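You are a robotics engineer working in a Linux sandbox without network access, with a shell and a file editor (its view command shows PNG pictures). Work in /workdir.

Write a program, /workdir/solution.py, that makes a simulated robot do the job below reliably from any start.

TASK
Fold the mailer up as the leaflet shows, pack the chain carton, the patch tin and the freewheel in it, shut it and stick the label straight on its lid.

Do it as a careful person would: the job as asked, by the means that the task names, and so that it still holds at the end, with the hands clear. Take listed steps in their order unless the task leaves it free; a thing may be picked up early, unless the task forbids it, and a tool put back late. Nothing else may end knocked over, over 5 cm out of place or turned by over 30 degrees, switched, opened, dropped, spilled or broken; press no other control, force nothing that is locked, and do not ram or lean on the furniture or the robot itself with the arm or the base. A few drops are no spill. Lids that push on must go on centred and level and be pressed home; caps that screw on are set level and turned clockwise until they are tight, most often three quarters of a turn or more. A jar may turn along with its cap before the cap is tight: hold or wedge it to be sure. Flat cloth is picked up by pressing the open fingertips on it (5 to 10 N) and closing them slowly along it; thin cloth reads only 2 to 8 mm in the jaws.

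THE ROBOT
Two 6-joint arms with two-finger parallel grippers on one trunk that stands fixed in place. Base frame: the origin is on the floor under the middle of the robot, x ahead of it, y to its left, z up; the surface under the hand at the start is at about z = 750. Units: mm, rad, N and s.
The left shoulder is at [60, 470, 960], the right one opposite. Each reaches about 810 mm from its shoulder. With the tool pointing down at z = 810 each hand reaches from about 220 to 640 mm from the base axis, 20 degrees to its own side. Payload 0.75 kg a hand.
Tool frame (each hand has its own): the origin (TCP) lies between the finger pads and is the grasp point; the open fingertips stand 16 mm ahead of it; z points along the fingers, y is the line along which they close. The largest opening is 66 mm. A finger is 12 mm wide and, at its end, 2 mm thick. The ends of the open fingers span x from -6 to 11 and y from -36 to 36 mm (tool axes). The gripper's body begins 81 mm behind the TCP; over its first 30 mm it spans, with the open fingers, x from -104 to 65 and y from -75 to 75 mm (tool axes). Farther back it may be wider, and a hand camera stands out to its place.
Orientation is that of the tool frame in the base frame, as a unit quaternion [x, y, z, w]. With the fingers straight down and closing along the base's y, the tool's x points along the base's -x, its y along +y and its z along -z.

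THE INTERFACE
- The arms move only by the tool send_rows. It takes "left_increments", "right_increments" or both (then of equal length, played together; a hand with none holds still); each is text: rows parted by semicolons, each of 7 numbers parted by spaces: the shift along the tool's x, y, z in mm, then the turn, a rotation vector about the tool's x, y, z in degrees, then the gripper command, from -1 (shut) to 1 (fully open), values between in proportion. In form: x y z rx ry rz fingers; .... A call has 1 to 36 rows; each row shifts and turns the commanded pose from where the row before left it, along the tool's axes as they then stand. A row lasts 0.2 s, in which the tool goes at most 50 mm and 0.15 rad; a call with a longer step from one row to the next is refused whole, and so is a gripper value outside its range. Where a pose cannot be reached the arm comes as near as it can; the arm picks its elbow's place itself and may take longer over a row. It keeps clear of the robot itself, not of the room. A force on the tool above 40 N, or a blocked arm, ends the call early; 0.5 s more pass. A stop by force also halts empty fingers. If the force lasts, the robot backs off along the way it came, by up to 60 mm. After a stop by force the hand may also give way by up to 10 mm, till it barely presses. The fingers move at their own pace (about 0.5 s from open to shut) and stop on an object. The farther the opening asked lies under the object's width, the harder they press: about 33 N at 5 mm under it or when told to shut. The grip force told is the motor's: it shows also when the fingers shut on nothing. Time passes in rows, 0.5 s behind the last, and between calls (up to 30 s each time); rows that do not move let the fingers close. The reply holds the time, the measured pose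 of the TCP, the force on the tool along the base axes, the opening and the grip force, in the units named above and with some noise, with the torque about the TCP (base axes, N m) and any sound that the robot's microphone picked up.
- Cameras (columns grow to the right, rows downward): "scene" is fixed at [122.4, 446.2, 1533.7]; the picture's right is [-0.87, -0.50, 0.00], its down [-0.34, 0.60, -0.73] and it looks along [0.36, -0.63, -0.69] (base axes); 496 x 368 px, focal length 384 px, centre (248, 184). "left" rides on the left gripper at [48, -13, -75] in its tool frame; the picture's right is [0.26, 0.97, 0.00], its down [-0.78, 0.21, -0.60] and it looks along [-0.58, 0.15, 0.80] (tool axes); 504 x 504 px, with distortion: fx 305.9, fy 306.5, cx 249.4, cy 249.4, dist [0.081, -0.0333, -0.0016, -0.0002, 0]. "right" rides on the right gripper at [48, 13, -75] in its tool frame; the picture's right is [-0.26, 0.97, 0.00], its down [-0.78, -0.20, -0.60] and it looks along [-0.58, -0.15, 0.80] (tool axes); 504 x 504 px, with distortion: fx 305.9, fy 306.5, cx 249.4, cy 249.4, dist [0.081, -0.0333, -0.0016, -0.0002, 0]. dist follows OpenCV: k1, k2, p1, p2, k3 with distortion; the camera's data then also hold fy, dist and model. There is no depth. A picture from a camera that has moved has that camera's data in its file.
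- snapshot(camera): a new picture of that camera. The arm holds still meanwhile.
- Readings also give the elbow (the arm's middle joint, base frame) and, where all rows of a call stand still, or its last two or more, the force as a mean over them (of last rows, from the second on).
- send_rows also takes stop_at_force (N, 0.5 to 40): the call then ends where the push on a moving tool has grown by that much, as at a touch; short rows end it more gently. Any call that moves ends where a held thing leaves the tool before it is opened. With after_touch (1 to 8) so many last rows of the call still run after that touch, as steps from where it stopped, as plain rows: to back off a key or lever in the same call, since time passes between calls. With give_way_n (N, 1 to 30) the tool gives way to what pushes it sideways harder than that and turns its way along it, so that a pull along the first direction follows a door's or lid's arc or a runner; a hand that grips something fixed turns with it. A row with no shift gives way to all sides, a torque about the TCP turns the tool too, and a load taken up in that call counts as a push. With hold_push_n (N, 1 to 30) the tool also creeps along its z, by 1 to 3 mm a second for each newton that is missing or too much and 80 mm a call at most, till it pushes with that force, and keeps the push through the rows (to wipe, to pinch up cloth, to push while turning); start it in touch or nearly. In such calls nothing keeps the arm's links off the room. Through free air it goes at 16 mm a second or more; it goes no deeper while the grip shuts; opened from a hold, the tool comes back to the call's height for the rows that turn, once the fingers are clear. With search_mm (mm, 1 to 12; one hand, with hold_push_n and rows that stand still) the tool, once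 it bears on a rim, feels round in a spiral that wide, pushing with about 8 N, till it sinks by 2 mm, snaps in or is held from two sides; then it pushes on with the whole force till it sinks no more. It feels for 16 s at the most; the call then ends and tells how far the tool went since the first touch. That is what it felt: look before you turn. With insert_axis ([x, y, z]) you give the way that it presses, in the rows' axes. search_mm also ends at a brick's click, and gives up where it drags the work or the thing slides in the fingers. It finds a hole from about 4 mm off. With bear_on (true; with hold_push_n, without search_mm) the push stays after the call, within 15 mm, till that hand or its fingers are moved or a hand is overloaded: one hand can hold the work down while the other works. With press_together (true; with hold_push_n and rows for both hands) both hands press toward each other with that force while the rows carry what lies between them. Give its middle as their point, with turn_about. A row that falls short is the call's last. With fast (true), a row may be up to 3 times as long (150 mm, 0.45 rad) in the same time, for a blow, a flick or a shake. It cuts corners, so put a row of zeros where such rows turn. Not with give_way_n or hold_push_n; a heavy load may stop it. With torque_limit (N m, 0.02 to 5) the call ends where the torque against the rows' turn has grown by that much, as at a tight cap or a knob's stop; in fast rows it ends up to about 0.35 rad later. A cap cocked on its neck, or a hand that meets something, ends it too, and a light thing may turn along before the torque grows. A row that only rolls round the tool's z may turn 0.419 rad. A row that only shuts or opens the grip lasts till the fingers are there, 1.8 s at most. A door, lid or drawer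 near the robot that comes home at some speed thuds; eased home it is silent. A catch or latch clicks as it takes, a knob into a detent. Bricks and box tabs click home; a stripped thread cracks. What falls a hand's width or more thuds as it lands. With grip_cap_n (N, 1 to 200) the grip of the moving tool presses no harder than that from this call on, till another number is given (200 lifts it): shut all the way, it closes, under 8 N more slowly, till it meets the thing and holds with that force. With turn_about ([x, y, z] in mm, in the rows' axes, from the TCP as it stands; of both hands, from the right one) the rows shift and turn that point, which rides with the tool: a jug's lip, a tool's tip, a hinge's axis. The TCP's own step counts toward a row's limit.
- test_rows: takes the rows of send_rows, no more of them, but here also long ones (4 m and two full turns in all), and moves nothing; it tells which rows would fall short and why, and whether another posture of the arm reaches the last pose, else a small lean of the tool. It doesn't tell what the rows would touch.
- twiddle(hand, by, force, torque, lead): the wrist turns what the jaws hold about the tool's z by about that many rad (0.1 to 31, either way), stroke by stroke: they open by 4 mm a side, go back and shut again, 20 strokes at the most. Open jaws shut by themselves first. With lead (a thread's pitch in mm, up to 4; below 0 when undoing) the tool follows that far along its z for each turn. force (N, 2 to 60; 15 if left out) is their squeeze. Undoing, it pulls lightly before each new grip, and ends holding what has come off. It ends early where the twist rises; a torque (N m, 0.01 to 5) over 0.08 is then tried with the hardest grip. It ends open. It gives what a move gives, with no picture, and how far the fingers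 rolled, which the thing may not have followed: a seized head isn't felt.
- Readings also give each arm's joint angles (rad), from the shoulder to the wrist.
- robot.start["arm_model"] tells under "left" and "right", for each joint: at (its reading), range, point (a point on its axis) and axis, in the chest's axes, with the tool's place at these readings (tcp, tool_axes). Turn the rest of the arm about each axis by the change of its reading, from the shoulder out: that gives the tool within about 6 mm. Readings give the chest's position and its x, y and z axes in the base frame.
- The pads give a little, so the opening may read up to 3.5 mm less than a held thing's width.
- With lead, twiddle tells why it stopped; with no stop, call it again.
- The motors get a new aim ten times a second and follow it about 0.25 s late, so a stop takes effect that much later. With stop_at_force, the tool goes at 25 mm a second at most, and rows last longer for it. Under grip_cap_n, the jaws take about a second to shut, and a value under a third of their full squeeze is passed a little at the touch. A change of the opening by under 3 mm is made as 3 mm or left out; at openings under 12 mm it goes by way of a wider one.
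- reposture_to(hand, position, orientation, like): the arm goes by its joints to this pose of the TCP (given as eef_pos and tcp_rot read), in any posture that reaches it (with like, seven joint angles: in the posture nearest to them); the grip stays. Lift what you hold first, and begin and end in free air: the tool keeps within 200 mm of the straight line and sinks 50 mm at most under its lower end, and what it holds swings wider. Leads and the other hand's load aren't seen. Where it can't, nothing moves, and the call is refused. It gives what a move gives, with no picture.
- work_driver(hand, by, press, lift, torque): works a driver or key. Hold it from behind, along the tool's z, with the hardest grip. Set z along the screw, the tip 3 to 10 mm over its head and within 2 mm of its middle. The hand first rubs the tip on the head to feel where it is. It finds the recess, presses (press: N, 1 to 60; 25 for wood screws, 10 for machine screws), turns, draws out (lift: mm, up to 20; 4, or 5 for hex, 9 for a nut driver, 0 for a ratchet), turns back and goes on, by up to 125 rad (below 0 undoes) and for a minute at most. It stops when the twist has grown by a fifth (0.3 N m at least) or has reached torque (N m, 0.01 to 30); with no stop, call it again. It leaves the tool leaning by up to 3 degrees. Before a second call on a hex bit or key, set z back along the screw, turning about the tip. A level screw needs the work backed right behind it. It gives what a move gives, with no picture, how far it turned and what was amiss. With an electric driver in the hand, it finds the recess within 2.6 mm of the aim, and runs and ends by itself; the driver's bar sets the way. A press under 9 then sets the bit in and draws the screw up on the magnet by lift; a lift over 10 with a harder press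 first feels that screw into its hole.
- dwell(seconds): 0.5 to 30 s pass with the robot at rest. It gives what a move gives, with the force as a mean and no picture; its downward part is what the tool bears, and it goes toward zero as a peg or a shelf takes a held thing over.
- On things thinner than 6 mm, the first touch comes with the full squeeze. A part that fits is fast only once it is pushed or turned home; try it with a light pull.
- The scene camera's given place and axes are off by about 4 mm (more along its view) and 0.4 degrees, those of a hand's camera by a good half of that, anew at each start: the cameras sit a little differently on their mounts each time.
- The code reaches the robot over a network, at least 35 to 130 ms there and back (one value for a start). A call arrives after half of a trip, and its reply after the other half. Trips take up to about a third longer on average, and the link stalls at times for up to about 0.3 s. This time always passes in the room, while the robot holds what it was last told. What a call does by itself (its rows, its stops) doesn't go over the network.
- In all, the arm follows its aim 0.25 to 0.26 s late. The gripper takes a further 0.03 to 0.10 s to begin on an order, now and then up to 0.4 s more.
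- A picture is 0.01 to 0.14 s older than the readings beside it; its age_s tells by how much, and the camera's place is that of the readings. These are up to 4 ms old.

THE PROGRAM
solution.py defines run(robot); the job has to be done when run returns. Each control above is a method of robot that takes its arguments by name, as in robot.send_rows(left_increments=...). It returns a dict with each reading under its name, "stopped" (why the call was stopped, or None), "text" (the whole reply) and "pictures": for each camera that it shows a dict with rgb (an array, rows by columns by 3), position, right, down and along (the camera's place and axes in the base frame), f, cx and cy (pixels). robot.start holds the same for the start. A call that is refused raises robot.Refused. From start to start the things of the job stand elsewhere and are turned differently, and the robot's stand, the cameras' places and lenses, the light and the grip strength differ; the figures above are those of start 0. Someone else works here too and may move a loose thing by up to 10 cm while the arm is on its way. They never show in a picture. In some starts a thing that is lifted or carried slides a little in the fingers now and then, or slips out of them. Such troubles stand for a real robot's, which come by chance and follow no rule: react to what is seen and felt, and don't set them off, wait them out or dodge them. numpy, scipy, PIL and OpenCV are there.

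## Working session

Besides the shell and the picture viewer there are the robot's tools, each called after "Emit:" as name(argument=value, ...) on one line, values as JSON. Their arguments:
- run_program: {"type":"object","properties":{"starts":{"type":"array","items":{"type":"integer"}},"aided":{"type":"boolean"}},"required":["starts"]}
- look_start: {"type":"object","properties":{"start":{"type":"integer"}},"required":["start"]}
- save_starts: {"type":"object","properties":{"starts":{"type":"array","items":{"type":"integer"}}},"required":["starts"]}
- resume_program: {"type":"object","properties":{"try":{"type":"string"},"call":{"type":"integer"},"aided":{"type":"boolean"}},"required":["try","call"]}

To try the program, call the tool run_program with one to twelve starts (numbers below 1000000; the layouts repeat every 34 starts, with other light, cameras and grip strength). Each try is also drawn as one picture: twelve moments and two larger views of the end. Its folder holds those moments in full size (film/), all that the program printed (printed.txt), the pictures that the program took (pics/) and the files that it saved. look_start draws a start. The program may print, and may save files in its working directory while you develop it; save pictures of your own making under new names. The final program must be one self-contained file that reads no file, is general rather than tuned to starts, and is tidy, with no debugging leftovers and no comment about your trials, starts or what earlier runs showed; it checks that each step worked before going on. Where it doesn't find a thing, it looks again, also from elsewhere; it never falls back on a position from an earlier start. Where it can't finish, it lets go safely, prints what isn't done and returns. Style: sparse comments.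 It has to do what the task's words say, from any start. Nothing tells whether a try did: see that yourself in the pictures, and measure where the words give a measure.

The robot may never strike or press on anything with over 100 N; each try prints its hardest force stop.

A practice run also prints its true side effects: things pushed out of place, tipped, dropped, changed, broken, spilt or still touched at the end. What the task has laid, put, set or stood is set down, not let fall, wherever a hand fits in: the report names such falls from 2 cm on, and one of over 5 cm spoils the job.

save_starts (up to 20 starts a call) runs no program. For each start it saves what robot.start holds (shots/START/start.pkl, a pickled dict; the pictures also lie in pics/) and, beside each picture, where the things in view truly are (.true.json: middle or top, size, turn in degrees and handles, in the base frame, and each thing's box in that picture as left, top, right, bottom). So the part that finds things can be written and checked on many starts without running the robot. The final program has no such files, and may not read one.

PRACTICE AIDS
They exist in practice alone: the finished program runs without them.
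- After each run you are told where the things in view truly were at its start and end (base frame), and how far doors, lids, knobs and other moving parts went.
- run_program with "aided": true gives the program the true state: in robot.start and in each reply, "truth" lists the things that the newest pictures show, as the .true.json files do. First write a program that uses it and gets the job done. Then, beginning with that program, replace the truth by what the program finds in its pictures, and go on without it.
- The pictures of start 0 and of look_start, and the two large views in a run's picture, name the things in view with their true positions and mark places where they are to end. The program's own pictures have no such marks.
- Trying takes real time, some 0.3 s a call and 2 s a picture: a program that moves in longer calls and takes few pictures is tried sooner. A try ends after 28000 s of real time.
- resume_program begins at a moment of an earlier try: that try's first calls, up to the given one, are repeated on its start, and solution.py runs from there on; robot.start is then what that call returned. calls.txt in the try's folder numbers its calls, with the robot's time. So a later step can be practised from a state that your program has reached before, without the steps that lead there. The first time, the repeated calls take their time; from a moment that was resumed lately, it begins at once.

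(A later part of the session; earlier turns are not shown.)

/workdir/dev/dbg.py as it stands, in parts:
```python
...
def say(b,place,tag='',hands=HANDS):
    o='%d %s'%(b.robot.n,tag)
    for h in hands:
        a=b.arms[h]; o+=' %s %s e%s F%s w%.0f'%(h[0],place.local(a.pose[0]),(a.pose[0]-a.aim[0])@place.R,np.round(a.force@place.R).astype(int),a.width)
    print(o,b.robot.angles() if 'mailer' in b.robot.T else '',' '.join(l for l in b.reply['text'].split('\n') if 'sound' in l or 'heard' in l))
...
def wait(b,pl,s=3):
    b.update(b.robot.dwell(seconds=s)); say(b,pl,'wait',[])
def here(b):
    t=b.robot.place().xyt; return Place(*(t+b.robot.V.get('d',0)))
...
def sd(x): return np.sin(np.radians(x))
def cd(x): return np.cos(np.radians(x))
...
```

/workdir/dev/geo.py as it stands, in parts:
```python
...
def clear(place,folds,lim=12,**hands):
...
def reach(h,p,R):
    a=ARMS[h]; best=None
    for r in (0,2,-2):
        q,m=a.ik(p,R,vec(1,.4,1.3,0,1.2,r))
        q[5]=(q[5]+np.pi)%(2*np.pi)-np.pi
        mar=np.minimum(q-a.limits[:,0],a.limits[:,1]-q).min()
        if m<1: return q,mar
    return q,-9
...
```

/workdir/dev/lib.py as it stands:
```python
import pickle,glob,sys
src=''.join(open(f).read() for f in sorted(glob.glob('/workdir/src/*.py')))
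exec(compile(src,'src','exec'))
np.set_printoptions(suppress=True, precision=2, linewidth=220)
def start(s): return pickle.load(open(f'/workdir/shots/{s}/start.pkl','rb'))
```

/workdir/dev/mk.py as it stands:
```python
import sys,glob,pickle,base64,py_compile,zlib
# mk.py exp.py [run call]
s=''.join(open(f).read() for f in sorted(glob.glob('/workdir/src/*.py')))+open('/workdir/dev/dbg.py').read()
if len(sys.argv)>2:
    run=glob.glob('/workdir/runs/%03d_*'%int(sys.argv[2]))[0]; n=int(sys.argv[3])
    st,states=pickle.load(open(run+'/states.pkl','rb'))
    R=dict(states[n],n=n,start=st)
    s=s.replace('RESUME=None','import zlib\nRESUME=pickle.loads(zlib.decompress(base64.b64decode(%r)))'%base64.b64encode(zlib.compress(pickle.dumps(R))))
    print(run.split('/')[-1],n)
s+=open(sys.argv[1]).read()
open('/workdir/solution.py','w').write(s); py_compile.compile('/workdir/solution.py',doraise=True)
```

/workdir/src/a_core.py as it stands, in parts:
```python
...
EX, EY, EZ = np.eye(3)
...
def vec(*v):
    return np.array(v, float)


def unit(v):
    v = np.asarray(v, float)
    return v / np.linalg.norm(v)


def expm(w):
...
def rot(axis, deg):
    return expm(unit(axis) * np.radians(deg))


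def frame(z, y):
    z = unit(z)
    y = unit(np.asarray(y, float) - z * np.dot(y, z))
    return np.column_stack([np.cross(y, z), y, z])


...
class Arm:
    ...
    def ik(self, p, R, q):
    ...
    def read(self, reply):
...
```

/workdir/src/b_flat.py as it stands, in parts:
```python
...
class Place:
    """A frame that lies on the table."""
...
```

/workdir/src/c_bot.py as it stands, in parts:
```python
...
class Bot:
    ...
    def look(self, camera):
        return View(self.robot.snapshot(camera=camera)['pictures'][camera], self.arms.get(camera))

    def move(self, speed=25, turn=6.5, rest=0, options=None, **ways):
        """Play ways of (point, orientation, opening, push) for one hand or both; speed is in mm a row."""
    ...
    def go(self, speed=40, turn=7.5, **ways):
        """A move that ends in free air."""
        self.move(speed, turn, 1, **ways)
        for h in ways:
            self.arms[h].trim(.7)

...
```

Emit:
resume_program(try="022_start19", call=59, aided=true)

```text
start 19: the program ran to its end; ended at 142 s after 28 calls; force stops 0; side effects: spares box is still touched; spares box right front ear is still touched; picture: runs/033_start19/film.png
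truly, at the start (base frame, mm): mailer middle [372.0, -137.0, 751.0], turned -95.0 degrees; chain carton middle [560.0, 206.0, 759.0], turned 68.0 degrees; mailer inside top [376.0, -137.0, 753.0], turned -95.0 degrees; patch tin middle [429.0, 210.0, 758.0], turned 79.0 degrees; freewheel middle [348.0, 291.0, 758.0], turned 173.0 degrees; mailer left inner wall middle [390.0, 56.0, 751.0], turned to 0.0 degrees (shut 90.0, open 0.0); mailer left wall top middle [387.0, 22.0, 751.0], turned to 0.0 degrees (shut 90.0, open 0.0); mailer left outer wall middle [383.0, -13.0, 751.0], turned to -0.0 degrees (shut 90.0, open 0.0); mailer left front ear middle [296.0, -14.0, 751.0], turned to -0.0 degrees (shut 90.0, open 0.0); mailer front wall middle [284.0, -129.0, 751.0], turned to 0.0 degrees (shut 90.0, open 0.0); mailer right front ear middle [275.0, -243.0, 751.0], turned to -0.0 degrees (shut 90.0, open 0.0); mailer left back ear middle [469.0, -31.0, 751.0], turned to 0.0 degrees (shut 90.0, open 0.0); mailer right outer wall middle [360.0, -261.0, 751.0], turned to -0.0 degrees (shut 90.0, open 0.0); mailer back wall middle [460.0, -145.0, 751.0], turned to -0.0 degrees (shut 90.0, open 0.0); mailer right wall top middle [357.0, -296.0, 751.0], turned to 0.0 degrees (shut 90.0, open 0.0); mailer right back ear middle [447.0, -260.0, 751.0], turned to 0.0 degrees (shut 90.0, open 0.0)
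truly, at the end (base frame, mm): mailer middle [404.0, -16.0, 751.0], turned -77.0 degrees; chain carton middle [557.0, 217.0, 759.0], turned 66.0 degrees; patch tin middle [436.0, 239.0, 758.0], turned 71.0 degrees; freewheel middle [348.0, 291.0, 758.0], turned 173.0 degrees; mailer right front ear middle [352.0, -122.0, 786.0], turned to 88.5 degrees (shut 90.0, open 0.0); mailer front wall middle [321.0, -36.0, 763.0], turned to 22.0 degrees (shut 90.0, open 0.0); mailer left front ear middle [296.0, 76.0, 763.0], turned to 1.4 degrees (shut 90.0, open 0.0); mailer left outer wall middle [375.0, 105.0, 752.0], turned to 0.8 degrees (shut 90.0, open 0.0); mailer right outer wall middle [433.0, -138.0, 752.0], turned to 0.0 degrees (shut 90.0, open 0.0); mailer right wall top middle [441.0, -172.0, 752.0], turned to 0.3 degrees (shut 90.0, open 0.0); mailer left wall top middle [367.0, 139.0, 752.0], turned to 0.3 degrees (shut 90.0, open 0.0); mailer back wall middle [490.0, 4.0, 751.0], turned to 0.0 degrees (shut 90.0, open 0.0); mailer right inner wall middle [449.0, -205.0, 752.0], turned to -0.0 degrees (shut 90.0, open 0.0); mailer left back ear middle [462.0, 116.0, 752.0], turned to 1.4 degrees (shut 90.0, open 0.0); mailer left inner wall middle [359.0, 173.0, 753.0], turned to 0.1 degrees (shut 90.0, open 0.0); mailer right back ear middle [515.0, -108.0, 752.0], turned to 0.1 degrees (shut 90.0, open 0.0)
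truly, parts that move: mailer left inner wall turns from 90 (shut) to 0 (open) degrees: 0 at the start, 0 to 0.1 on the way, 0.1 at the end; mailer left wall top turns from 90 (shut) to 0 (open) degrees: 0 at the start, 0 to 0.3 on the way, 0.3 at the end; mailer left outer wall turns from 90 (shut) to 0 (open) degrees: -0 at the start, -0 to 3 on the way, 0.8 at the end; mailer left front ear turns from 90 (shut) to 0 (open) degrees: -0 at the start, -0 to 1.6 on the way, 1.4 at the end; mailer front wall turns from 90 (shut) to 0 (open) degrees: 0 at the start, 0 to 22 on the way, 22 at the end; mailer right front ear turns from 90 (shut) to 0 (open) degrees: -0 at the start, -0 to 89.6 on the way, 88.5 at the end; mailer left back ear turns from 90 (shut) to 0 (open) degrees: 0 at the start, 0 to 2.7 on the way, 1.4 at the end; mailer right outer wall turns from 90 (shut) to 0 (open) degrees: -0 at the start, -0 to -0 on the way, 0 at the end
71 pried r [100.6 -83.5  45.1] e[-3.9 -1.5  6. ] F[ 9 -5  1] w43 [380 -30 751 y-91 t0] RFE52 
73 off [380 -30 751 y-91 t0] RFE21 
77 up r [ 84.1 -93.3  18.9] e[1.1 1.7 1.9] F[ 8 -2  2] w21 [380 -30 751 y-91 t0] RFE84 
79 pinch r [ 88.3 -93.5  18.9] e[-1.7  1.5  1.9] F[-8  2  0] w2 [381 -29 751 y-92 t0] RFE90 
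81 lift 30 r [ 91.  -79.   30.8] e[ 1.  -0.1 -4.1] F[  1  -5 -10] w2 [387 -26 755 y-88 t2] FW8 LBE2 LFE2 LOW2 RFE87 
83 lift 60 r [ 92.4 -55.7  37.7] e[ 2.4  0.6 -3.7] F[ 11 -11  -1] w3 [397 -21 756 y-82 t3] FW15 LBE3 LFE2 LOW3 RFE87 
85 lift 90 r [ 93.9 -34.9  32.1] e[ 3.9 -1.4 -3.2] F[ 11 -14   2] w4 [404 -16 751 y-77 t0] FW22 RFE88
```

```bash
cd /workdir; cat > dev/e21.py <<'E'
@guarded
def run(b,robot,V):
    pl=here(b)
    W=lambda *p: pl(p); D=lambda *d: pl.R@vec(*d)
    def T(tilt,fw): return rot(D(1,0,0),fw)@frame(D(-sd(tilt),0,-cd(tilt)),D(-1,0,0))
    def P(a,r=30,l=27): return W(90,-56.5-r*cd(a)+l*sd(a),1.3+r*sd(a)+l*cd(a))
    R=T(0,45)
    b.go(left=[(None,None,None,0*EZ),(W(-60,-25,50),),(W(-160,-25,100),)])
    b.move(right=[(None,None,12),(P(0)+12*R[:,2],R),(None,None,0)],rest=4); say(b,pl,'pinch',['right'])
    for a0 in (0,15,30,45,60):
        way=[]
        for a in np.linspace(a0+5,a0+15,3):
            R=T(0,45-a); way.append((P(a)+12*R[:,2],R,0,-2*EZ))
        b.move(right=way,speed=5,turn=4); say(b,pl,'lift %d'%a,['right']); print('   torque',100*np.array(b.reply['right_wrist_torque'])@pl.R)
    b.look('scene'); b.look('right')
    wait(b,pl,10)
E
python3 dev/mk.py dev/e21.py 33 79 && python3 dev/dry.py
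```

```text
033_start19 79
DRY b.move(right=[(None,None,12),(P(0)+12*R[:,2],R),(None,None,0)],rest=4) -> r:mount|slab -1 r:cam|slab 1
```

Emit:
resume_program(try="033_start19", call=79, aided=true)

```text
start 19: the program ran to its end; ended at 163 s after 17 calls; force stops 0; side effects: spares box right front ear is still touched; picture: runs/034_start19/film.png
truly, at the start (base frame, mm): mailer middle [372.0, -137.0, 751.0], turned -95.0 degrees; chain carton middle [560.0, 206.0, 759.0], turned 68.0 degrees; mailer inside top [376.0, -137.0, 753.0], turned -95.0 degrees; patch tin middle [429.0, 210.0, 758.0], turned 79.0 degrees; freewheel middle [348.0, 291.0, 758.0], turned 173.0 degrees; mailer left inner wall middle [390.0, 56.0, 751.0], turned to 0.0 degrees (shut 90.0, open 0.0); mailer left wall top middle [387.0, 22.0, 751.0], turned to 0.0 degrees (shut 90.0, open 0.0); mailer left outer wall middle [383.0, -13.0, 751.0], turned to -0.0 degrees (shut 90.0, open 0.0); mailer left front ear middle [296.0, -14.0, 751.0], turned to -0.0 degrees (shut 90.0, open 0.0); mailer front wall middle [284.0, -129.0, 751.0], turned to 0.0 degrees (shut 90.0, open 0.0); mailer right front ear middle [275.0, -243.0, 751.0], turned to -0.0 degrees (shut 90.0, open 0.0); mailer left back ear middle [469.0, -31.0, 751.0], turned to 0.0 degrees (shut 90.0, open 0.0); mailer right outer wall middle [360.0, -261.0, 751.0], turned to -0.0 degrees (shut 90.0, open 0.0); mailer back wall middle [460.0, -145.0, 751.0], turned to -0.0 degrees (shut 90.0, open 0.0); mailer right wall top middle [357.0, -296.0, 751.0], turned to 0.0 degrees (shut 90.0, open 0.0); mailer right back ear middle [447.0, -260.0, 751.0], turned to 0.0 degrees (shut 90.0, open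 0.0)
truly, at the end (base frame, mm): mailer middle [416.0, -26.0, 752.0], turned -91.0 degrees; chain carton middle [560.0, 206.0, 759.0], turned 68.0 degrees; patch tin middle [441.0, 241.0, 758.0], turned 78.0 degrees; freewheel middle [348.0, 291.0, 758.0], turned 173.0 degrees; label middle [484.0, -493.0, 825.0], turned -111.0 degrees; mailer right front ear middle [334.0, -115.0, 784.0], turned to 88.8 degrees (shut 90.0, open 0.0); mailer right outer wall middle [415.0, -151.0, 752.0], turned to 0.1 degrees (shut 90.0, open 0.0); mailer front wall middle [329.0, -25.0, 759.0], turned to 11.0 degrees (shut 90.0, open 0.0); mailer right wall top middle [414.0, -186.0, 752.0], turned to 0.3 degrees (shut 90.0, open 0.0); mailer left front ear middle [332.0, 90.0, 759.0], turned to 0.0 degrees (shut 90.0, open 0.0); mailer left wall top middle [418.0, 134.0, 752.0], turned to 0.3 degrees (shut 90.0, open 0.0); mailer left inner wall middle [419.0, 168.0, 753.0], turned to 0.1 degrees (shut 90.0, open 0.0); mailer left outer wall middle [418.0, 99.0, 752.0], turned to 0.0 degrees (shut 90.0, open 0.0); mailer right back ear middle [501.0, -142.0, 752.0], turned to 0.1 degrees (shut 90.0, open 0.0); mailer back wall middle [504.0, -27.0, 752.0], turned to 0.8 degrees (shut 90.0, open 0.0); mailer left back ear middle [505.0, 88.0, 752.0], turned to 0.1 degrees (shut 90.0, open 0.0)
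truly, parts that move: mailer left inner wall turns from 90 (shut) to 0 (open) degrees: 0 at the start, 0 to 0.1 on the way, 0.1 at the end; mailer left wall top turns from 90 (shut) to 0 (open) degrees: 0 at the start, 0 to 0.3 on the way, 0.3 at the end; mailer left outer wall turns from 90 (shut) to 0 (open) degrees: -0 at the start, -0.1 to 0.1 on the way, 0 at the end; mailer left front ear turns from 90 (shut) to 0 (open) degrees: -0 at the start, -0 to -0 on the way, 0 at the end; mailer front wall turns from 90 (shut) to 0 (open) degrees: 0 at the start, -0.1 to 11.2 on the way, 11 at the end; mailer right front ear turns from 90 (shut) to 0 (open) degrees: -0 at the start, -0 to 89.7 on the way, 88.8 at the end; mailer left back ear turns from 90 (shut) to 0 (open) degrees: 0 at the start, 0 to 0.1 on the way, 0.1 at the end; mailer right outer wall turns from 90 (shut) to 0 (open) degrees: -0 at the start, -0 to 0.2 on the way, 0.1 at the end
83 pinch r [ 89.5 -76.7  21. ] e[-0.5  1.3  1.2] F[2 0 6] w2 [383 -27 752 y-92 t0] RFE90 
85 lift 15 r [ 88.8 -72.7  25.1] e[-1.2 -0.2  0.3] F[ 0  0 -3] w2 [384 -27 752 y-92 t0] FW11 RFE90 
   torque [ 32.6 -14.8  -5. ]
87 lift 30 r [ 89.7 -66.   29.9] e[-0.3 -0.1  1.8] F[ 7 -5  3] w2 [389 -27 754 y-91 t2] FW11 RFE89 
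   torque [24.1 24.9 13. ]
89 lift 45 r [ 87.6 -58.8  31.1] e[-2.4 -0.2  1.5] F[ 6 -6  3] w2 [397 -25 754 y-91 t3] FW11 RFE89 
   torque [35.4 16.3  4. ]
91 lift 60 r [ 88.5 -51.3  30.8] e[-1.5 -0.1  1.6] F[ 8 -7  3] w2 [405 -26 754 y-91 t2] BW2 FW11 RFE89 
   torque [43.4 16.6  7. ]
93 lift 75 r [ 87.8 -43.7  28.6] e[-2.2  0.5  1.7] F[ 8 -9  3] w2 [415 -26 752 y-91 t1] FW11 RFE89 
   torque [35.7  9.3  4. ]
96 wait [416 -26 752 y-91 t1] FW11 RFE89
```

```bash
cd /workdir; cat runs/032_start19/printed.txt | cut -c1-200; cat > dev/e22.py <<'E'
@guarded
def run(b,robot,V):
    pl=here(b)
    W=lambda *p: pl(p); D=lambda *d: pl.R@vec(*d)
    def T(tilt,fw): return rot(D(1,0,0),fw)@frame(D(-sd(tilt),0,-cd(tilt)),D(-1,0,0))
    def P(a,r=43,l=18): return W(90+l*sd(20),-56.5-r*cd(a)+l*cd(20)*sd(a),1.3+r*sd(a)+l*cd(20)*cd(a))
    R=T(20,35); L=frame(D(.8,-.1,-1),D(0,1,0))
    b.move(right=[(None,None,12),(P(0)+7*R[:,2],R),(None,None,0)],rest=2)
    b.go(left=[(None,None,None,0*EZ),(W(-40,-25,20),L),(W(25,-42,20),)])
    b.move(left=[(W(25,-42,5),),(None,None,None,-22*EZ)],speed=8); say(b,pl,'held')
    for a0 in (0,15,30):
        way=[]
        for a in np.linspace(a0+5,a0+15,3):
            R=T(20,35-a); way.append((P(a)+7*R[:,2],R,0,min(a/3,6)*unit(P(a+1)-P(a))))
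        b.move(right=way,speed=4,turn=4); say(b,pl,'lift %d'%a)
    b.move(right=[(None,None,30,0*EZ),(W(130,-90,90),)],speed=10); say(b,pl,'off',[])
    pl=here(b)
    R=frame(D(-.35,.45,-1),D(0,1,0))
    def S(a,r=52): return W(25,-56.5-r*cd(a)-5*sd(a),max(4,1.3+r*sd(a)-5*cd(a)))
    b.go(right=[(W(60,-140,80),R,0),(W(25,-135,30),),(W(25,-135,5),)])
    b.move(left=[(None,None,None,0*EZ),(W(25,-42,15),),(W(10,10,15),),(W(10,10,5),),(None,None,None,-22*EZ)],speed=8)
    for a in (5,15,30,45,60,75,90,75,60,45,30):
        b.move(right=[(S(a),)],speed=4,rest=1); say(b,pl,'sweep %d'%a,['right'])
E
python3 dev/mk.py dev/e22.py 33 79 && python3 dev/dry.py
```

```text
80 92 0 at 89.7 89.7 wall 0.0 F [ 6.4 -8.9  1.4] e [-2.4  2.2  2. ] rest 43.4 43.4
85 92 0 at 90.6 90.6 wall 0.0 F [ 5.9 -9.3  2. ] e [-2.8  0.6  1.3] rest 45.8 45.8
91 92 30 at 90.9 94.0 wall 0.0 F [ 6.5 -9.1  1.6] e [-3.1  0.7  0.8] rest 54.7 54.7
97 92 30 at 91.6 94.6 wall 0.0 F [ 6.2 -8.6  2.2] e [-3.9  0.6  1.6] rest 55.0 55.0
104 92 60 at 92.2 95.6 wall 0.0 F [ 6.4 -8.9  1.7] e [-4.5 -0.9  2.1] rest 55.7 55.7
113 92 120 at 93.3 95.7 wall 0.0 F [ 6.8 -9.3  1. ] e [-5.2  0.4  2. ] rest 55.9 55.9
119 130 30 at 127.1 131.6 wall 0.0 F [ 6.9 -8.4  2.8] e [-2.1  1.3  0.9] rest 78.1 78.1
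126 130 60 at 126.1 131.6 wall 0.0 F [ 7.2 -9.2  2.5] e [-2.4  1.   2. ] rest 78.2 78.2
127 wait [383 -29 751 y-89 t0] RBE78 
033_start19 79
FAILED the right hand cannot reach [250. -92. 832.] [ 1.2  0.2  2.2 -0.7  0.3  3.2]
DRY b.move(right=[(None,None,12),(P(0)+7*R[:,2],R),(None,None,0)],rest=2) -> r:cam|slab -11 r:mount|slab -2
DRY b.go(left=[(None,None,None,0*EZ),(W(-40,-25,20),L),(W(25,-42,20),)]) -> r:cam|slab -11 r:mount|slab -2
DRY b.move(left=[(W(25,-42,5),),(None,None,None,-22*EZ)],speed=8); say(b,p -> r:cam|slab -11 r:mount|slab -2
DRY b.move(right=way,speed=4,turn=4); say(b,pl,'lift %d'%a) -> r:cam|slab -8 l:d405|r:rail 11
DRY b.move(right=[(None,None,30,0*EZ),(W(130,-90,90),)],speed=10); say(b,p -> l:d405|r:rail 11
```

```bash
cd /workdir; sed -i 's/R=T(20,35); L/R=T(20,22); L/; s/T(20,35-a)/T(20,22-a*.7)/; s/R=frame(D(-.35,.45,-1),D(0,1,0))/R=frame(D(-.35,.4,-1),D(-.6,1,0))/' dev/e22.py; python3 dev/mk.py dev/e22.py 33 79 && python3 dev/dry.py
```

```text
033_start19 79
FAILED the right hand cannot reach [246. -63. 805.] [ 1.3  0.4  2.1 -0.8  0.4  3. ]
DRY b.move(right=way,speed=4,turn=4); say(b,pl,'lift %d'%a) -> l:d405|r:rail 11
DRY b.move(right=[(None,None,30,0*EZ),(W(130,-90,90),)],speed=10); say(b,p -> l:d405|r:rail 11
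```

```bash
cd /workdir; sed -i 's/D(-.6,1,0))/D(-1,.8,0))/' dev/e22.py; python3 dev/mk.py dev/e22.py 33 79 && python3 dev/dry.py
```

```text
033_start19 79
DRY b.move(right=way,speed=4,turn=4); say(b,pl,'lift %d'%a) -> l:d405|r:rail 11
DRY b.move(right=[(None,None,30,0*EZ),(W(130,-90,90),)],speed=10); say(b,p -> l:d405|r:rail 11
DRY b.go(right=[(W(60,-140,80),R,0),(W(25,-135,30),),(W(25,-135,5),)]) -> r:rail|slab -29 r:cam|slab -19 r:body|slab 0
DRY b.move(left=[(None,None,None,0*EZ),(W(25,-42,15),),(W(10,10,15),),(W(1 -> r:rail|slab -29 r:cam|slab -19 r:body|slab 0
DRY b.move(right=[(S(a),)],speed=4,rest=1); say(b,pl,'sweep %d'%a,['right' -> r:rail|slab -25 r:cam|slab -19 r:body|slab -0
```

```bash
cd /workdir; sed -i 's/D(-.35,.4,-1),D(-1,.8,0))/D(-.3,.1,-1),D(-1,.5,0))/; s/for a0 in (0,15,30)/for a0 in (0,15,30,45)/; s/T(20,22-a\*.7)/T(20,22-a*.5)/; s/W(25,-135,30),),(W(25,-135,5)/W(25,-128,30),),(W(25,-128,8)/; s/for a in (5,15,30,45,60/for a in (15,30,45,60/' dev/e22.py; python3 dev/mk.py dev/e22.py 33 79 && python3 dev/dry.py
```

```text
033_start19 79
DRY b.move(right=way,speed=4,turn=4); say(b,pl,'lift %d'%a) -> l:d405|r:rail 9
DRY b.move(right=[(None,None,30,0*EZ),(W(130,-90,90),)],speed=10); say(b,p -> l:d405|r:rail 9
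DRY b.go(right=[(W(60,-140,80),R,0),(W(25,-128,30),),(W(25,-128,8),)]) -> l:rail|r:rail 12
DRY b.move(left=[(None,None,None,0*EZ),(W(25,-42,15),),(W(10,10,15),),(W(1 -> l:rail|r:rail 3
DRY b.move(right=[(S(a),)],speed=4,rest=1); say(b,pl,'sweep %d'%a,['right' -> l:d405|r:rail 11
```

Emit:
resume_program(try="033_start19", call=79, aided=true)

```text
start 19: the program ran to its end; ended at 163 s after 22 calls; force stops 1, the hardest at 40 N; side effects: none; picture: runs/035_start19/film.png
truly, at the start (base frame, mm): mailer middle [372.0, -137.0, 751.0], turned -95.0 degrees; chain carton middle [560.0, 206.0, 759.0], turned 68.0 degrees; mailer inside top [376.0, -137.0, 753.0], turned -95.0 degrees; patch tin middle [429.0, 210.0, 758.0], turned 79.0 degrees; freewheel middle [348.0, 291.0, 758.0], turned 173.0 degrees; mailer left inner wall middle [390.0, 56.0, 751.0], turned to 0.0 degrees (shut 90.0, open 0.0); mailer left wall top middle [387.0, 22.0, 751.0], turned to 0.0 degrees (shut 90.0, open 0.0); mailer left outer wall middle [383.0, -13.0, 751.0], turned to -0.0 degrees (shut 90.0, open 0.0); mailer left front ear middle [296.0, -14.0, 751.0], turned to -0.0 degrees (shut 90.0, open 0.0); mailer front wall middle [284.0, -129.0, 751.0], turned to 0.0 degrees (shut 90.0, open 0.0); mailer right front ear middle [275.0, -243.0, 751.0], turned to -0.0 degrees (shut 90.0, open 0.0); mailer left back ear middle [469.0, -31.0, 751.0], turned to 0.0 degrees (shut 90.0, open 0.0); mailer right outer wall middle [360.0, -261.0, 751.0], turned to -0.0 degrees (shut 90.0, open 0.0); mailer back wall middle [460.0, -145.0, 751.0], turned to -0.0 degrees (shut 90.0, open 0.0); mailer right wall top middle [357.0, -296.0, 751.0], turned to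 0.0 degrees (shut 90.0, open 0.0); mailer right back ear middle [447.0, -260.0, 751.0], turned to 0.0 degrees (shut 90.0, open 0.0)
truly, at the end (base frame, mm): mailer middle [374.0, -13.0, 751.0], turned -80.0 degrees; chain carton middle [560.0, 207.0, 759.0], turned 68.0 degrees; mailer inside top [378.0, -13.0, 753.0], turned -80.0 degrees; patch tin middle [436.0, 235.0, 758.0], turned 73.0 degrees; freewheel middle [348.0, 291.0, 758.0], turned 173.0 degrees; label middle [484.0, -493.0, 825.0], turned -111.0 degrees; mailer front wall middle [288.0, -29.0, 758.0], turned to 12.4 degrees (shut 90.0, open 0.0); mailer back wall middle [460.0, 2.0, 751.0], turned to -0.0 degrees (shut 90.0, open 0.0); mailer right front ear middle [312.0, -133.0, 776.0], turned to 48.1 degrees (shut 90.0, open 0.0); mailer right outer wall middle [396.0, -136.0, 752.0], turned to 0.5 degrees (shut 90.0, open 0.0); mailer left outer wall middle [351.0, 110.0, 752.0], turned to 0.0 degrees (shut 90.0, open 0.0); mailer right back ear middle [480.0, -111.0, 752.0], turned to 0.1 degrees (shut 90.0, open 0.0); mailer left back ear middle [438.0, 115.0, 752.0], turned to 0.3 degrees (shut 90.0, open 0.0); mailer left front ear middle [268.0, 84.0, 758.0], turned to 0.2 degrees (shut 90.0, open 0.0); mailer right wall top middle [402.0, -171.0, 752.0], turned to 0.2 degrees (shut 90.0, open 0.0); mailer lid middle [545.0, 18.0, 752.0], turned to 0.0 degrees (shut 90.0, open 0.0)
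truly, parts that move: mailer left inner wall turns from 90 (shut) to 0 (open) degrees: 0 at the start, 0 to 0.1 on the way, 0.1 at the end; mailer left wall top turns from 90 (shut) to 0 (open) degrees: 0 at the start, 0 to 0 on the way, 0 at the end; mailer left outer wall turns from 90 (shut) to 0 (open) degrees: -0 at the start, -0 to 0.3 on the way, 0 at the end; mailer left front ear turns from 90 (shut) to 0 (open) degrees: -0 at the start, -0 to 0.2 on the way, 0.2 at the end; mailer front wall turns from 90 (shut) to 0 (open) degrees: 0 at the start, -1.9 to 37.5 on the way, 12.4 at the end; mailer right front ear turns from 90 (shut) to 0 (open) degrees: -0 at the start, -0 to 89.6 on the way, 48.1 at the end; mailer left back ear turns from 90 (shut) to 0 (open) degrees: 0 at the start, 0 to 0.3 on the way, 0.3 at the end; mailer right outer wall turns from 90 (shut) to 0 (open) degrees: -0 at the start, -0.1 to 0.5 on the way, 0.5 at the end
85 held l [ 26.3 -42.2   5.3] e[ 1.3 -0.2  0.3] F[ 7  7 19] w0 r [ 94.3 -95.9  12.5] e[0.6 1.2 0.4] F[-5  4 -3] w2 [370 -20 751 y-87 t0] RFE71 
87 lift 15 l [ 25.7 -41.6   5.4] e[0.7 0.4 0.4] F[ 5  4 18] w0 r [ 94.1 -92.6  17.3] e[ 0.3 -0.6 -5.1] F[ -1  -3 -12] w2 [371 -19 751 y-86 t0] FW8 RFE71 
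89 lift 30 l [ 25.3 -40.4   5.7] e[0.3 1.6 0.7] F[ 6  5 18] w0 r [ 94.5 -84.1  25.7] e[ 0.8  0.4 -5.2] F[ 4 -9 -8] w2 [371 -18 752 y-84 t0] FW21 RFE70 
91 lift 45 l [ 25.1 -39.3   5.8] e[0.1 2.7 0.8] F[ 4  6 18] w0 r [ 95.9 -75.7  31.3] e[ 2.1 -0.7 -5.8] F[  2 -10 -10] w2 [371 -17 752 y-82 t0] FW30 RFE68 
93 lift 60 l [ 23.9 -37.1   5.9] e[-1.1  4.9  0.9] F[ 4  6 16] w0 r [ 96.  -66.   34.3] e[ 2.2 -1.7 -6.2] F[  5 -13  -6] w2 [372 -14 752 y-79 t0] FW37 RFE65 
95 off [372 -14 751 y-79 t0] FW14 RFE48 
FAILED stopped: stopped in row 4 (left hand): the force on the tool passed its limit at 40 N (the readings are from after the stop); the commanded pose is now the measured one
```

```bash
cd /workdir; cat > dev/e23.py <<'E'
@guarded
def run(b,robot,V):
    pl=here(b)
    W=lambda *p: pl(p); D=lambda *d: pl.R@vec(*d)
    L=frame(D(.8,-.1,-1),D(0,1,0))
    R=frame(D(-.45,.1,-1),D(-1,.6,0))
    def S(a,r=54): return W(35,-56.5-r*cd(a)-5*sd(a),max(4,1.3+r*sd(a)-5*cd(a)))
    b.move(left=[(None,None,None,0*EZ),(W(25,-42,15),),(W(20,-15,15),),(W(20,-15,5),),(None,None,None,-17*EZ)],speed=8)
    b.go(right=[(W(70,-135,80),R,0),(W(35,-132,30),),(W(35,-132,5),)])
    for a in (5,15,30,45,60,75,90,75,60,45,30):
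        b.move(right=[(S(a,58 if a<40 else 54),)],speed=4,rest=1); say(b,pl,'sweep %d'%a,['right'])
E
python3 dev/mk.py dev/e23.py 35 95 && python3 dev/dry.py
```

```text
035_start19 95
DRY b.move(left=[(None,None,None,0*EZ),(W(25,-42,15),),(W(20,-15,15),),(W( -> l:d405|r:rail 11
DRY b.move(right=[(S(a,58 if a<40 else 54),)],speed=4,rest=1); say(b,pl,'s -> l:d405|r:rail -20
```

Emit:
resume_program(try="035_start19", call=95, aided=true)

```text
start 19: the program ran to its end; ended at 179 s after 26 calls; force stops 0; side effects: spares box is still touched; spares box front is still touched; picture: runs/036_start19/film.png
truly, at the start (base frame, mm): mailer middle [372.0, -137.0, 751.0], turned -95.0 degrees; chain carton middle [560.0, 206.0, 759.0], turned 68.0 degrees; mailer inside top [376.0, -137.0, 753.0], turned -95.0 degrees; patch tin middle [429.0, 210.0, 758.0], turned 79.0 degrees; freewheel middle [348.0, 291.0, 758.0], turned 173.0 degrees; mailer left inner wall middle [390.0, 56.0, 751.0], turned to 0.0 degrees (shut 90.0, open 0.0); mailer left wall top middle [387.0, 22.0, 751.0], turned to 0.0 degrees (shut 90.0, open 0.0); mailer left outer wall middle [383.0, -13.0, 751.0], turned to -0.0 degrees (shut 90.0, open 0.0); mailer left front ear middle [296.0, -14.0, 751.0], turned to -0.0 degrees (shut 90.0, open 0.0); mailer front wall middle [284.0, -129.0, 751.0], turned to 0.0 degrees (shut 90.0, open 0.0); mailer right front ear middle [275.0, -243.0, 751.0], turned to -0.0 degrees (shut 90.0, open 0.0); mailer left back ear middle [469.0, -31.0, 751.0], turned to 0.0 degrees (shut 90.0, open 0.0); mailer right outer wall middle [360.0, -261.0, 751.0], turned to -0.0 degrees (shut 90.0, open 0.0); mailer back wall middle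 [460.0, -145.0, 751.0], turned to -0.0 degrees (shut 90.0, open 0.0); mailer right wall top middle [357.0, -296.0, 751.0], turned to 0.0 degrees (shut 90.0, open 0.0); mailer right back ear middle [447.0, -260.0, 751.0], turned to 0.0 degrees (shut 90.0, open 0.0)
truly, at the end (base frame, mm): mailer middle [381.0, -10.0, 751.0], turned -79.0 degrees; chain carton middle [564.0, 212.0, 759.0], turned 71.0 degrees; mailer inside top [385.0, -9.0, 753.0], turned -79.0 degrees; patch tin middle [436.0, 235.0, 758.0], turned 73.0 degrees; freewheel middle [348.0, 291.0, 758.0], turned 173.0 degrees; label middle [484.0, -493.0, 825.0], turned -111.0 degrees; mailer front wall middle [299.0, -25.0, 767.0], turned to 30.2 degrees (shut 90.0, open 0.0); mailer right front ear middle [329.0, -128.0, 783.0], turned to 48.1 degrees (shut 90.0, open 0.0); mailer back wall middle [468.0, 7.0, 752.0], turned to 0.0 degrees (shut 90.0, open 0.0); mailer right outer wall middle [405.0, -132.0, 752.0], turned to 0.7 degrees (shut 90.0, open 0.0); mailer left outer wall middle [358.0, 113.0, 752.0], turned to 0.0 degrees (shut 90.0, open 0.0); mailer right back ear middle [488.0, -106.0, 752.0], turned to 0.1 degrees (shut 90.0, open 0.0); mailer left front ear middle [279.0, 88.0, 767.0], turned to 0.2 degrees (shut 90.0, open 0.0); mailer right wall top middle [411.0, -167.0, 752.0], turned to 0.2 degrees (shut 90.0, open 0.0); mailer left back ear middle [445.0, 120.0, 752.0], turned to 0.3 degrees (shut 90.0, open 0.0); mailer right inner wall middle [418.0, -200.0, 753.0], turned to -0.0 degrees (shut 90.0, open 0.0)
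truly, parts that move: mailer left inner wall turns from 90 (shut) to 0 (open) degrees: 0 at the start, 0 to 0.1 on the way, 0.1 at the end; mailer left wall top turns from 90 (shut) to 0 (open) degrees: 0 at the start, 0 to 0 on the way, 0 at the end; mailer left outer wall turns from 90 (shut) to 0 (open) degrees: -0 at the start, -0 to 0.3 on the way, 0 at the end; mailer left front ear turns from 90 (shut) to 0 (open) degrees: -0 at the start, -0 to 0.2 on the way, 0.2 at the end; mailer front wall turns from 90 (shut) to 0 (open) degrees: 0 at the start, -1.9 to 77.2 on the way, 30.2 at the end; mailer right front ear turns from 90 (shut) to 0 (open) degrees: -0 at the start, -0 to 89.6 on the way, 48.1 at the end; mailer left back ear turns from 90 (shut) to 0 (open) degrees: 0 at the start, 0 to 0.3 on the way, 0.3 at the end; mailer right outer wall turns from 90 (shut) to 0 (open) degrees: -0 at the start, -0.1 to 0.8 on the way, 0.7 at the end
101 sweep 5 r [  32.2 -124.5    1.7] e[-2.8 -9.8 -2.3] F[  6 -16   6] w0 [377 -11 751 y-80 t0] FW9 RFE48 
103 sweep 15 r [  32.  -123.1    6.3] e[-3.  -9.3 -5.1] F[ 0 -9 -5] w0 [377 -11 751 y-80 t0] FW14 RFE48 
105 sweep 30 r [  32.4 -116.6   22.5] e[-2.6 -7.3 -3.5] F[-1 -7 -7] w0 [377 -11 751 y-80 t0] FW24 RFE48 
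107 sweep 45 r [  32.1 -109.6   32.4] e[ -2.9 -11.4  -3.6] F[  0 -12  -2] w0 [378 -11 751 y-79 t0] FW34 RFE48 
109 sweep 60 r [ 31.  -98.1  43.7] e[ -4.  -10.2  -1.8] F[  3 -11  -1] w0 [381 -10 751 y-79 t0] FW47 RFE48 
111 sweep 75 r [ 29.9 -80.1  55.5] e[-5.1 -4.8  3.4] F[  6 -13   8] w0 [381 -10 751 y-79 t0] FW67 RFE48 
113 sweep 90 r [ 29.8 -69.4  59.2] e[-5.2 -7.9  3.9] F[  8 -18   8] w0 [381 -10 751 y-79 t0] FW77 RFE48 
115 sweep 75 r [ 30.1 -78.2  56.1] e[-4.9 -2.9  3.9] F[-7  4 -1] w0 [381 -10 751 y-79 t0] FW69 RFE48 
117 sweep 60 r [ 30.1 -90.1  49.5] e[-4.9 -2.2  3.9] F[-6  1  1] w0 [381 -10 751 y-79 t0] FW56 RFE48 
119 sweep 45 r [  30.3 -102.1   37.9] e[-4.7 -3.9  2. ] F[-1 -4  9] w0 [381 -10 751 y-79 t0] FW41 RFE48 
121 sweep 30 r [  33.  -109.2   27.6] e[-2.   0.1  1.7] F[-3 -1  5] w0 [381 -10 751 y-79 t0] FW30 RFE48
```

```bash
cd /workdir; cat > dev/e24.py <<'E'
@guarded
def run(b,robot,V):
    pl=here(b)
    W=lambda *p: pl(p); D=lambda *d: pl.R@vec(*d)
    L=frame(D(.8,-.2,-1),D(1,.8,0))
    R=frame(D(-.45,.1,-1),D(-1,.6,0))
    def S(a,r=52): return W(25,-56.5-r*cd(a)-4*sd(a),max(4,1.3+r*sd(a)-4*cd(a)))
    b.move(left=[(None,None,None,0*EZ),(W(20,-15,15),),(W(0,30,15),L),(W(0,30,5),),(None,None,None,-17*EZ)],speed=8)
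    for a in (60,90,105,120,135,150):
        b.move(right=[(S(a-15),),(S(a),None,None,a/25*D(0,sd(a),cd(a)))],speed=4,rest=1); say(b,pl,'sweep %d'%a,['right'])
        if a==120: b.look('scene')
    wait(b,pl,15); b.look('scene')
    b.move(right=[(S(a,55),None,None,0*EZ) for a in (135,120,105,90,75)],speed=8); say(b,pl,'back',['right'])
    b.go(right=[(W(60,-90,120),)]); say(b,pl,'off',[])
E
python3 dev/mk.py dev/e24.py 36 121 && python3 dev/dry.py
```

```text
036_start19 121
DRY b.move(right=[(S(a-15),),(S(a),None,None,a/25*D(0,sd(a),cd(a)))],speed -> l:d405|r:rail -10
DRY b.move(right=[(S(a,55),None,None,0*EZ) for a in (135,120,105,90,75)],s -> l:d405|r:rail -9
```

```bash
cd /workdir; sed -i 's/L=frame(D(.8,-.2,-1),D(1,.8,0))/L=frame(D(.9,-.1,-1),D(1,0,0))/' dev/e24.py; python3 dev/mk.py dev/e24.py 36 121 && python3 dev/dry.py
```

```text
036_start19 121
FAILED the left hand cannot reach [414.  -1. 765.] [ 0.8  0.8  1.6  1.2  0.5 -3.1]
```

Emit:
resume_program(try="036_start19", call=121, aided=true)

```text
start 19: the program ran to its end; ended at 179 s after 0 calls; force stops 0; side effects: spares box is still touched; spares box front is still touched; picture: runs/037_start19/film.png
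truly, at the start (base frame, mm): mailer middle [372.0, -137.0, 751.0], turned -95.0 degrees; chain carton middle [560.0, 206.0, 759.0], turned 68.0 degrees; mailer inside top [376.0, -137.0, 753.0], turned -95.0 degrees; patch tin middle [429.0, 210.0, 758.0], turned 79.0 degrees; freewheel middle [348.0, 291.0, 758.0], turned 173.0 degrees; mailer left inner wall middle [390.0, 56.0, 751.0], turned to 0.0 degrees (shut 90.0, open 0.0); mailer left wall top middle [387.0, 22.0, 751.0], turned to 0.0 degrees (shut 90.0, open 0.0); mailer left outer wall middle [383.0, -13.0, 751.0], turned to -0.0 degrees (shut 90.0, open 0.0); mailer left front ear middle [296.0, -14.0, 751.0], turned to -0.0 degrees (shut 90.0, open 0.0); mailer front wall middle [284.0, -129.0, 751.0], turned to 0.0 degrees (shut 90.0, open 0.0); mailer right front ear middle [275.0, -243.0, 751.0], turned to -0.0 degrees (shut 90.0, open 0.0); mailer left back ear middle [469.0, -31.0, 751.0], turned to 0.0 degrees (shut 90.0, open 0.0); mailer right outer wall middle [360.0, -261.0, 751.0], turned to -0.0 degrees (shut 90.0, open 0.0); mailer back wall middle [460.0, -145.0, 751.0], turned to -0.0 degrees (shut 90.0, open 0.0); mailer right wall top middle [357.0, -296.0, 751.0], turned to 0.0 degrees (shut 90.0, open 0.0); mailer right back ear middle [447.0, -260.0, 751.0], turned to 0.0 degrees (shut 90.0, open 0.0)
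truly, at the end (base frame, mm): mailer middle [381.0, -10.0, 751.0], turned -79.0 degrees; chain carton middle [564.0, 212.0, 759.0], turned 71.0 degrees; mailer inside top [385.0, -9.0, 753.0], turned -79.0 degrees; patch tin middle [436.0, 235.0, 758.0], turned 73.0 degrees; freewheel middle [348.0, 291.0, 758.0], turned 173.0 degrees; label middle [484.0, -493.0, 825.0], turned -111.0 degrees; mailer front wall middle [299.0, -25.0, 767.0], turned to 30.2 degrees (shut 90.0, open 0.0); mailer right front ear middle [329.0, -128.0, 783.0], turned to 48.1 degrees (shut 90.0, open 0.0); mailer back wall middle [468.0, 7.0, 752.0], turned to 0.0 degrees (shut 90.0, open 0.0); mailer right outer wall middle [405.0, -132.0, 752.0], turned to 0.7 degrees (shut 90.0, open 0.0); mailer left outer wall middle [358.0, 113.0, 752.0], turned to 0.0 degrees (shut 90.0, open 0.0); mailer right back ear middle [488.0, -106.0, 752.0], turned to 0.1 degrees (shut 90.0, open 0.0); mailer left front ear middle [279.0, 88.0, 767.0], turned to 0.2 degrees (shut 90.0, open 0.0); mailer right wall top middle [411.0, -167.0, 752.0], turned to 0.2 degrees (shut 90.0, open 0.0); mailer left back ear middle [445.0, 120.0, 752.0], turned to 0.3 degrees (shut 90.0, open 0.0); mailer right inner wall middle [418.0, -200.0, 753.0], turned to -0.0 degrees (shut 90.0, open 0.0)
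truly, parts that move: mailer left inner wall turns from 90 (shut) to 0 (open) degrees: 0 at the start, 0 to 0 on the way, 0 at the end; mailer left wall top turns from 90 (shut) to 0 (open) degrees: 0 at the start, 0 to 0 on the way, 0 at the end; mailer left outer wall turns from 90 (shut) to 0 (open) degrees: -0 at the start, -0 to 0.2 on the way, 0 at the end; mailer left front ear turns from 90 (shut) to 0 (open) degrees: -0 at the start, -0 to 0.2 on the way, 0.2 at the end; mailer front wall turns from 90 (shut) to 0 (open) degrees: 0 at the start, 0 to 77.2 on the way, 30.2 at the end; mailer right front ear turns from 90 (shut) to 0 (open) degrees: -0 at the start, -0 to 48.5 on the way, 48.1 at the end; mailer left back ear turns from 90 (shut) to 0 (open) degrees: 0 at the start, 0 to 0.3 on the way, 0.3 at the end; mailer right outer wall turns from 90 (shut) to 0 (open) degrees: -0 at the start, -0 to 0.8 on the way, 0.7 at the end
FAILED the left hand cannot reach [414.  -1. 765.] [ 0.8  0.8  1.6  1.2  0.5 -3.1]
```

```bash
cd /workdir; cat >> dev/geo.py <<'E'
sd=lambda x:np.sin(np.radians(x)); cd=lambda x:np.cos(np.radians(x))
def tool(pl,du,dv,roll):
    """wrist leaning du towards +u and dv towards +v; roll 0: closing along u, D405 to the back; roll turns anticlockwise seen from above"""
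    return pl.R@expm(np.radians(vec(-dv,du,0)))@rot(EZ,roll)@frame(-EZ,-EX)
def margins(states,pl,touch=()):
    out={}; q={}
    for F,hands in states:
        for h,(p,R,w) in hands.items():
            a=ARMS[h]
            if h in q: q[h],m=a.ik(p,R,q[h]); m=-9 if m>1 else 0
            else: q[h],m=reach(h,p,R); m=-9 if m==-9 else 0
            Q=q[h]; lim=np.minimum(Q-a.limits[:,0],a.limits[:,1]-Q); lim[4]=min(lim[4],abs(Q[4])-.2); lim[2]=min(lim[2],Q[2]-.25)
            far=np.linalg.norm(p-220*R[:,2]-a.points[1])
            k=h[0]+':q%d'%lim.argmin(); out[k]=min(out.get(k,99),(lim.min()-.05)*60 if m==0 else -30-max(0,far-560))
        for (a,c),d in clear(pl,F,25,**hands).items():
            if a[2]=='f' and (c=='table' or any(t in c for t in touch) or c=='base'): continue
            d=d+12 if c=='slab' else d-8 if ':' in c else d
            out[a+'|'+c]=min(out.get(a+'|'+c,99),d)
    return out
def optimise(f,x0,span,places=((345,0),(385,-30)),touch=(),n=150,pref=.03,seed=0):
    rng=np.random.default_rng(seed); x0=np.array(x0,float); span=np.array(span,float)
    def cost(x,show=False):
        o={}
        for xy in places:
            pl=Place(*xy,-np.pi/2)
            for k,d in margins(f(pl,*x),pl,touch).items(): o[k]=min(o.get(k,99),d)
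        if show: print(np.round(x).astype(int),' '.join('%s %.0f'%kv for kv in sorted(o.items(),key=lambda kv:kv[1])[:5]))
        return sum(max(0,14-d)**2 for d in o.values())**.5+pref*100*np.sum(((x-x0)/np.maximum(span,1e-9))**2)/len(x)
    best=(cost(x0),x0)
    for i in range(n):
        s=1 if i<n/3 else .35 if i<2*n/3 else .12
        x=np.clip((x0 if i<n/6 else best[1])+s*span*rng.uniform(-1,1,len(x0))*(rng.random(len(x0))<.6),x0-span,x0+span); c=cost(x)
        if c<best[0]: best=c,x
    cost(best[1],True); return best[1]
E
cat > tmp/a.py <<'E'
exec(open('/workdir/dev/geo.py').read())
def f(pl,u,lu,lv,lr,ru,rv,rr):
    S=lambda a,r=52: pl((u+10,-56.5-r*cd(a)-4*sd(a),max(4,1.3+r*sd(a)-4*cd(a))))
    return [({'front':a},dict(left=(pl((u-10,25,4)),tool(pl,lu,lv,lr),0),right=(S(a),tool(pl,ru,rv,rr),0))) for a in (25,90,125,158)]
import time; t=time.time()
for lr,rr in ((60,-50),(-70,-50),(150,-50)): optimise(f,(0,-25,-10,lr,20,-5,rr),(30,20,20,50,15,15,50),touch=('front',))
print(time.time()-t)
E
python3 tmp/a.py
```

```text
[ 13 -37  10  10  18  -4  -2] l:cam|r:rail 11 l:q1 11 r:q4 12 l:rail|left front ear 12 l:body|r:rail 17
[ -8 -43  10 -30  19  -9  -2] l:rail|r:rail 3 l:cam|left front ear 5 r:q4 9 l:rail|left outer 11 r:cam|slab 11
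[-18 -41  10 139  35   8 -93] r:q4 13 r:rail|slab 15 l:rail|left back ear 16 l:rail|r:cam 17 l:q1 17
19.01847767829895
```

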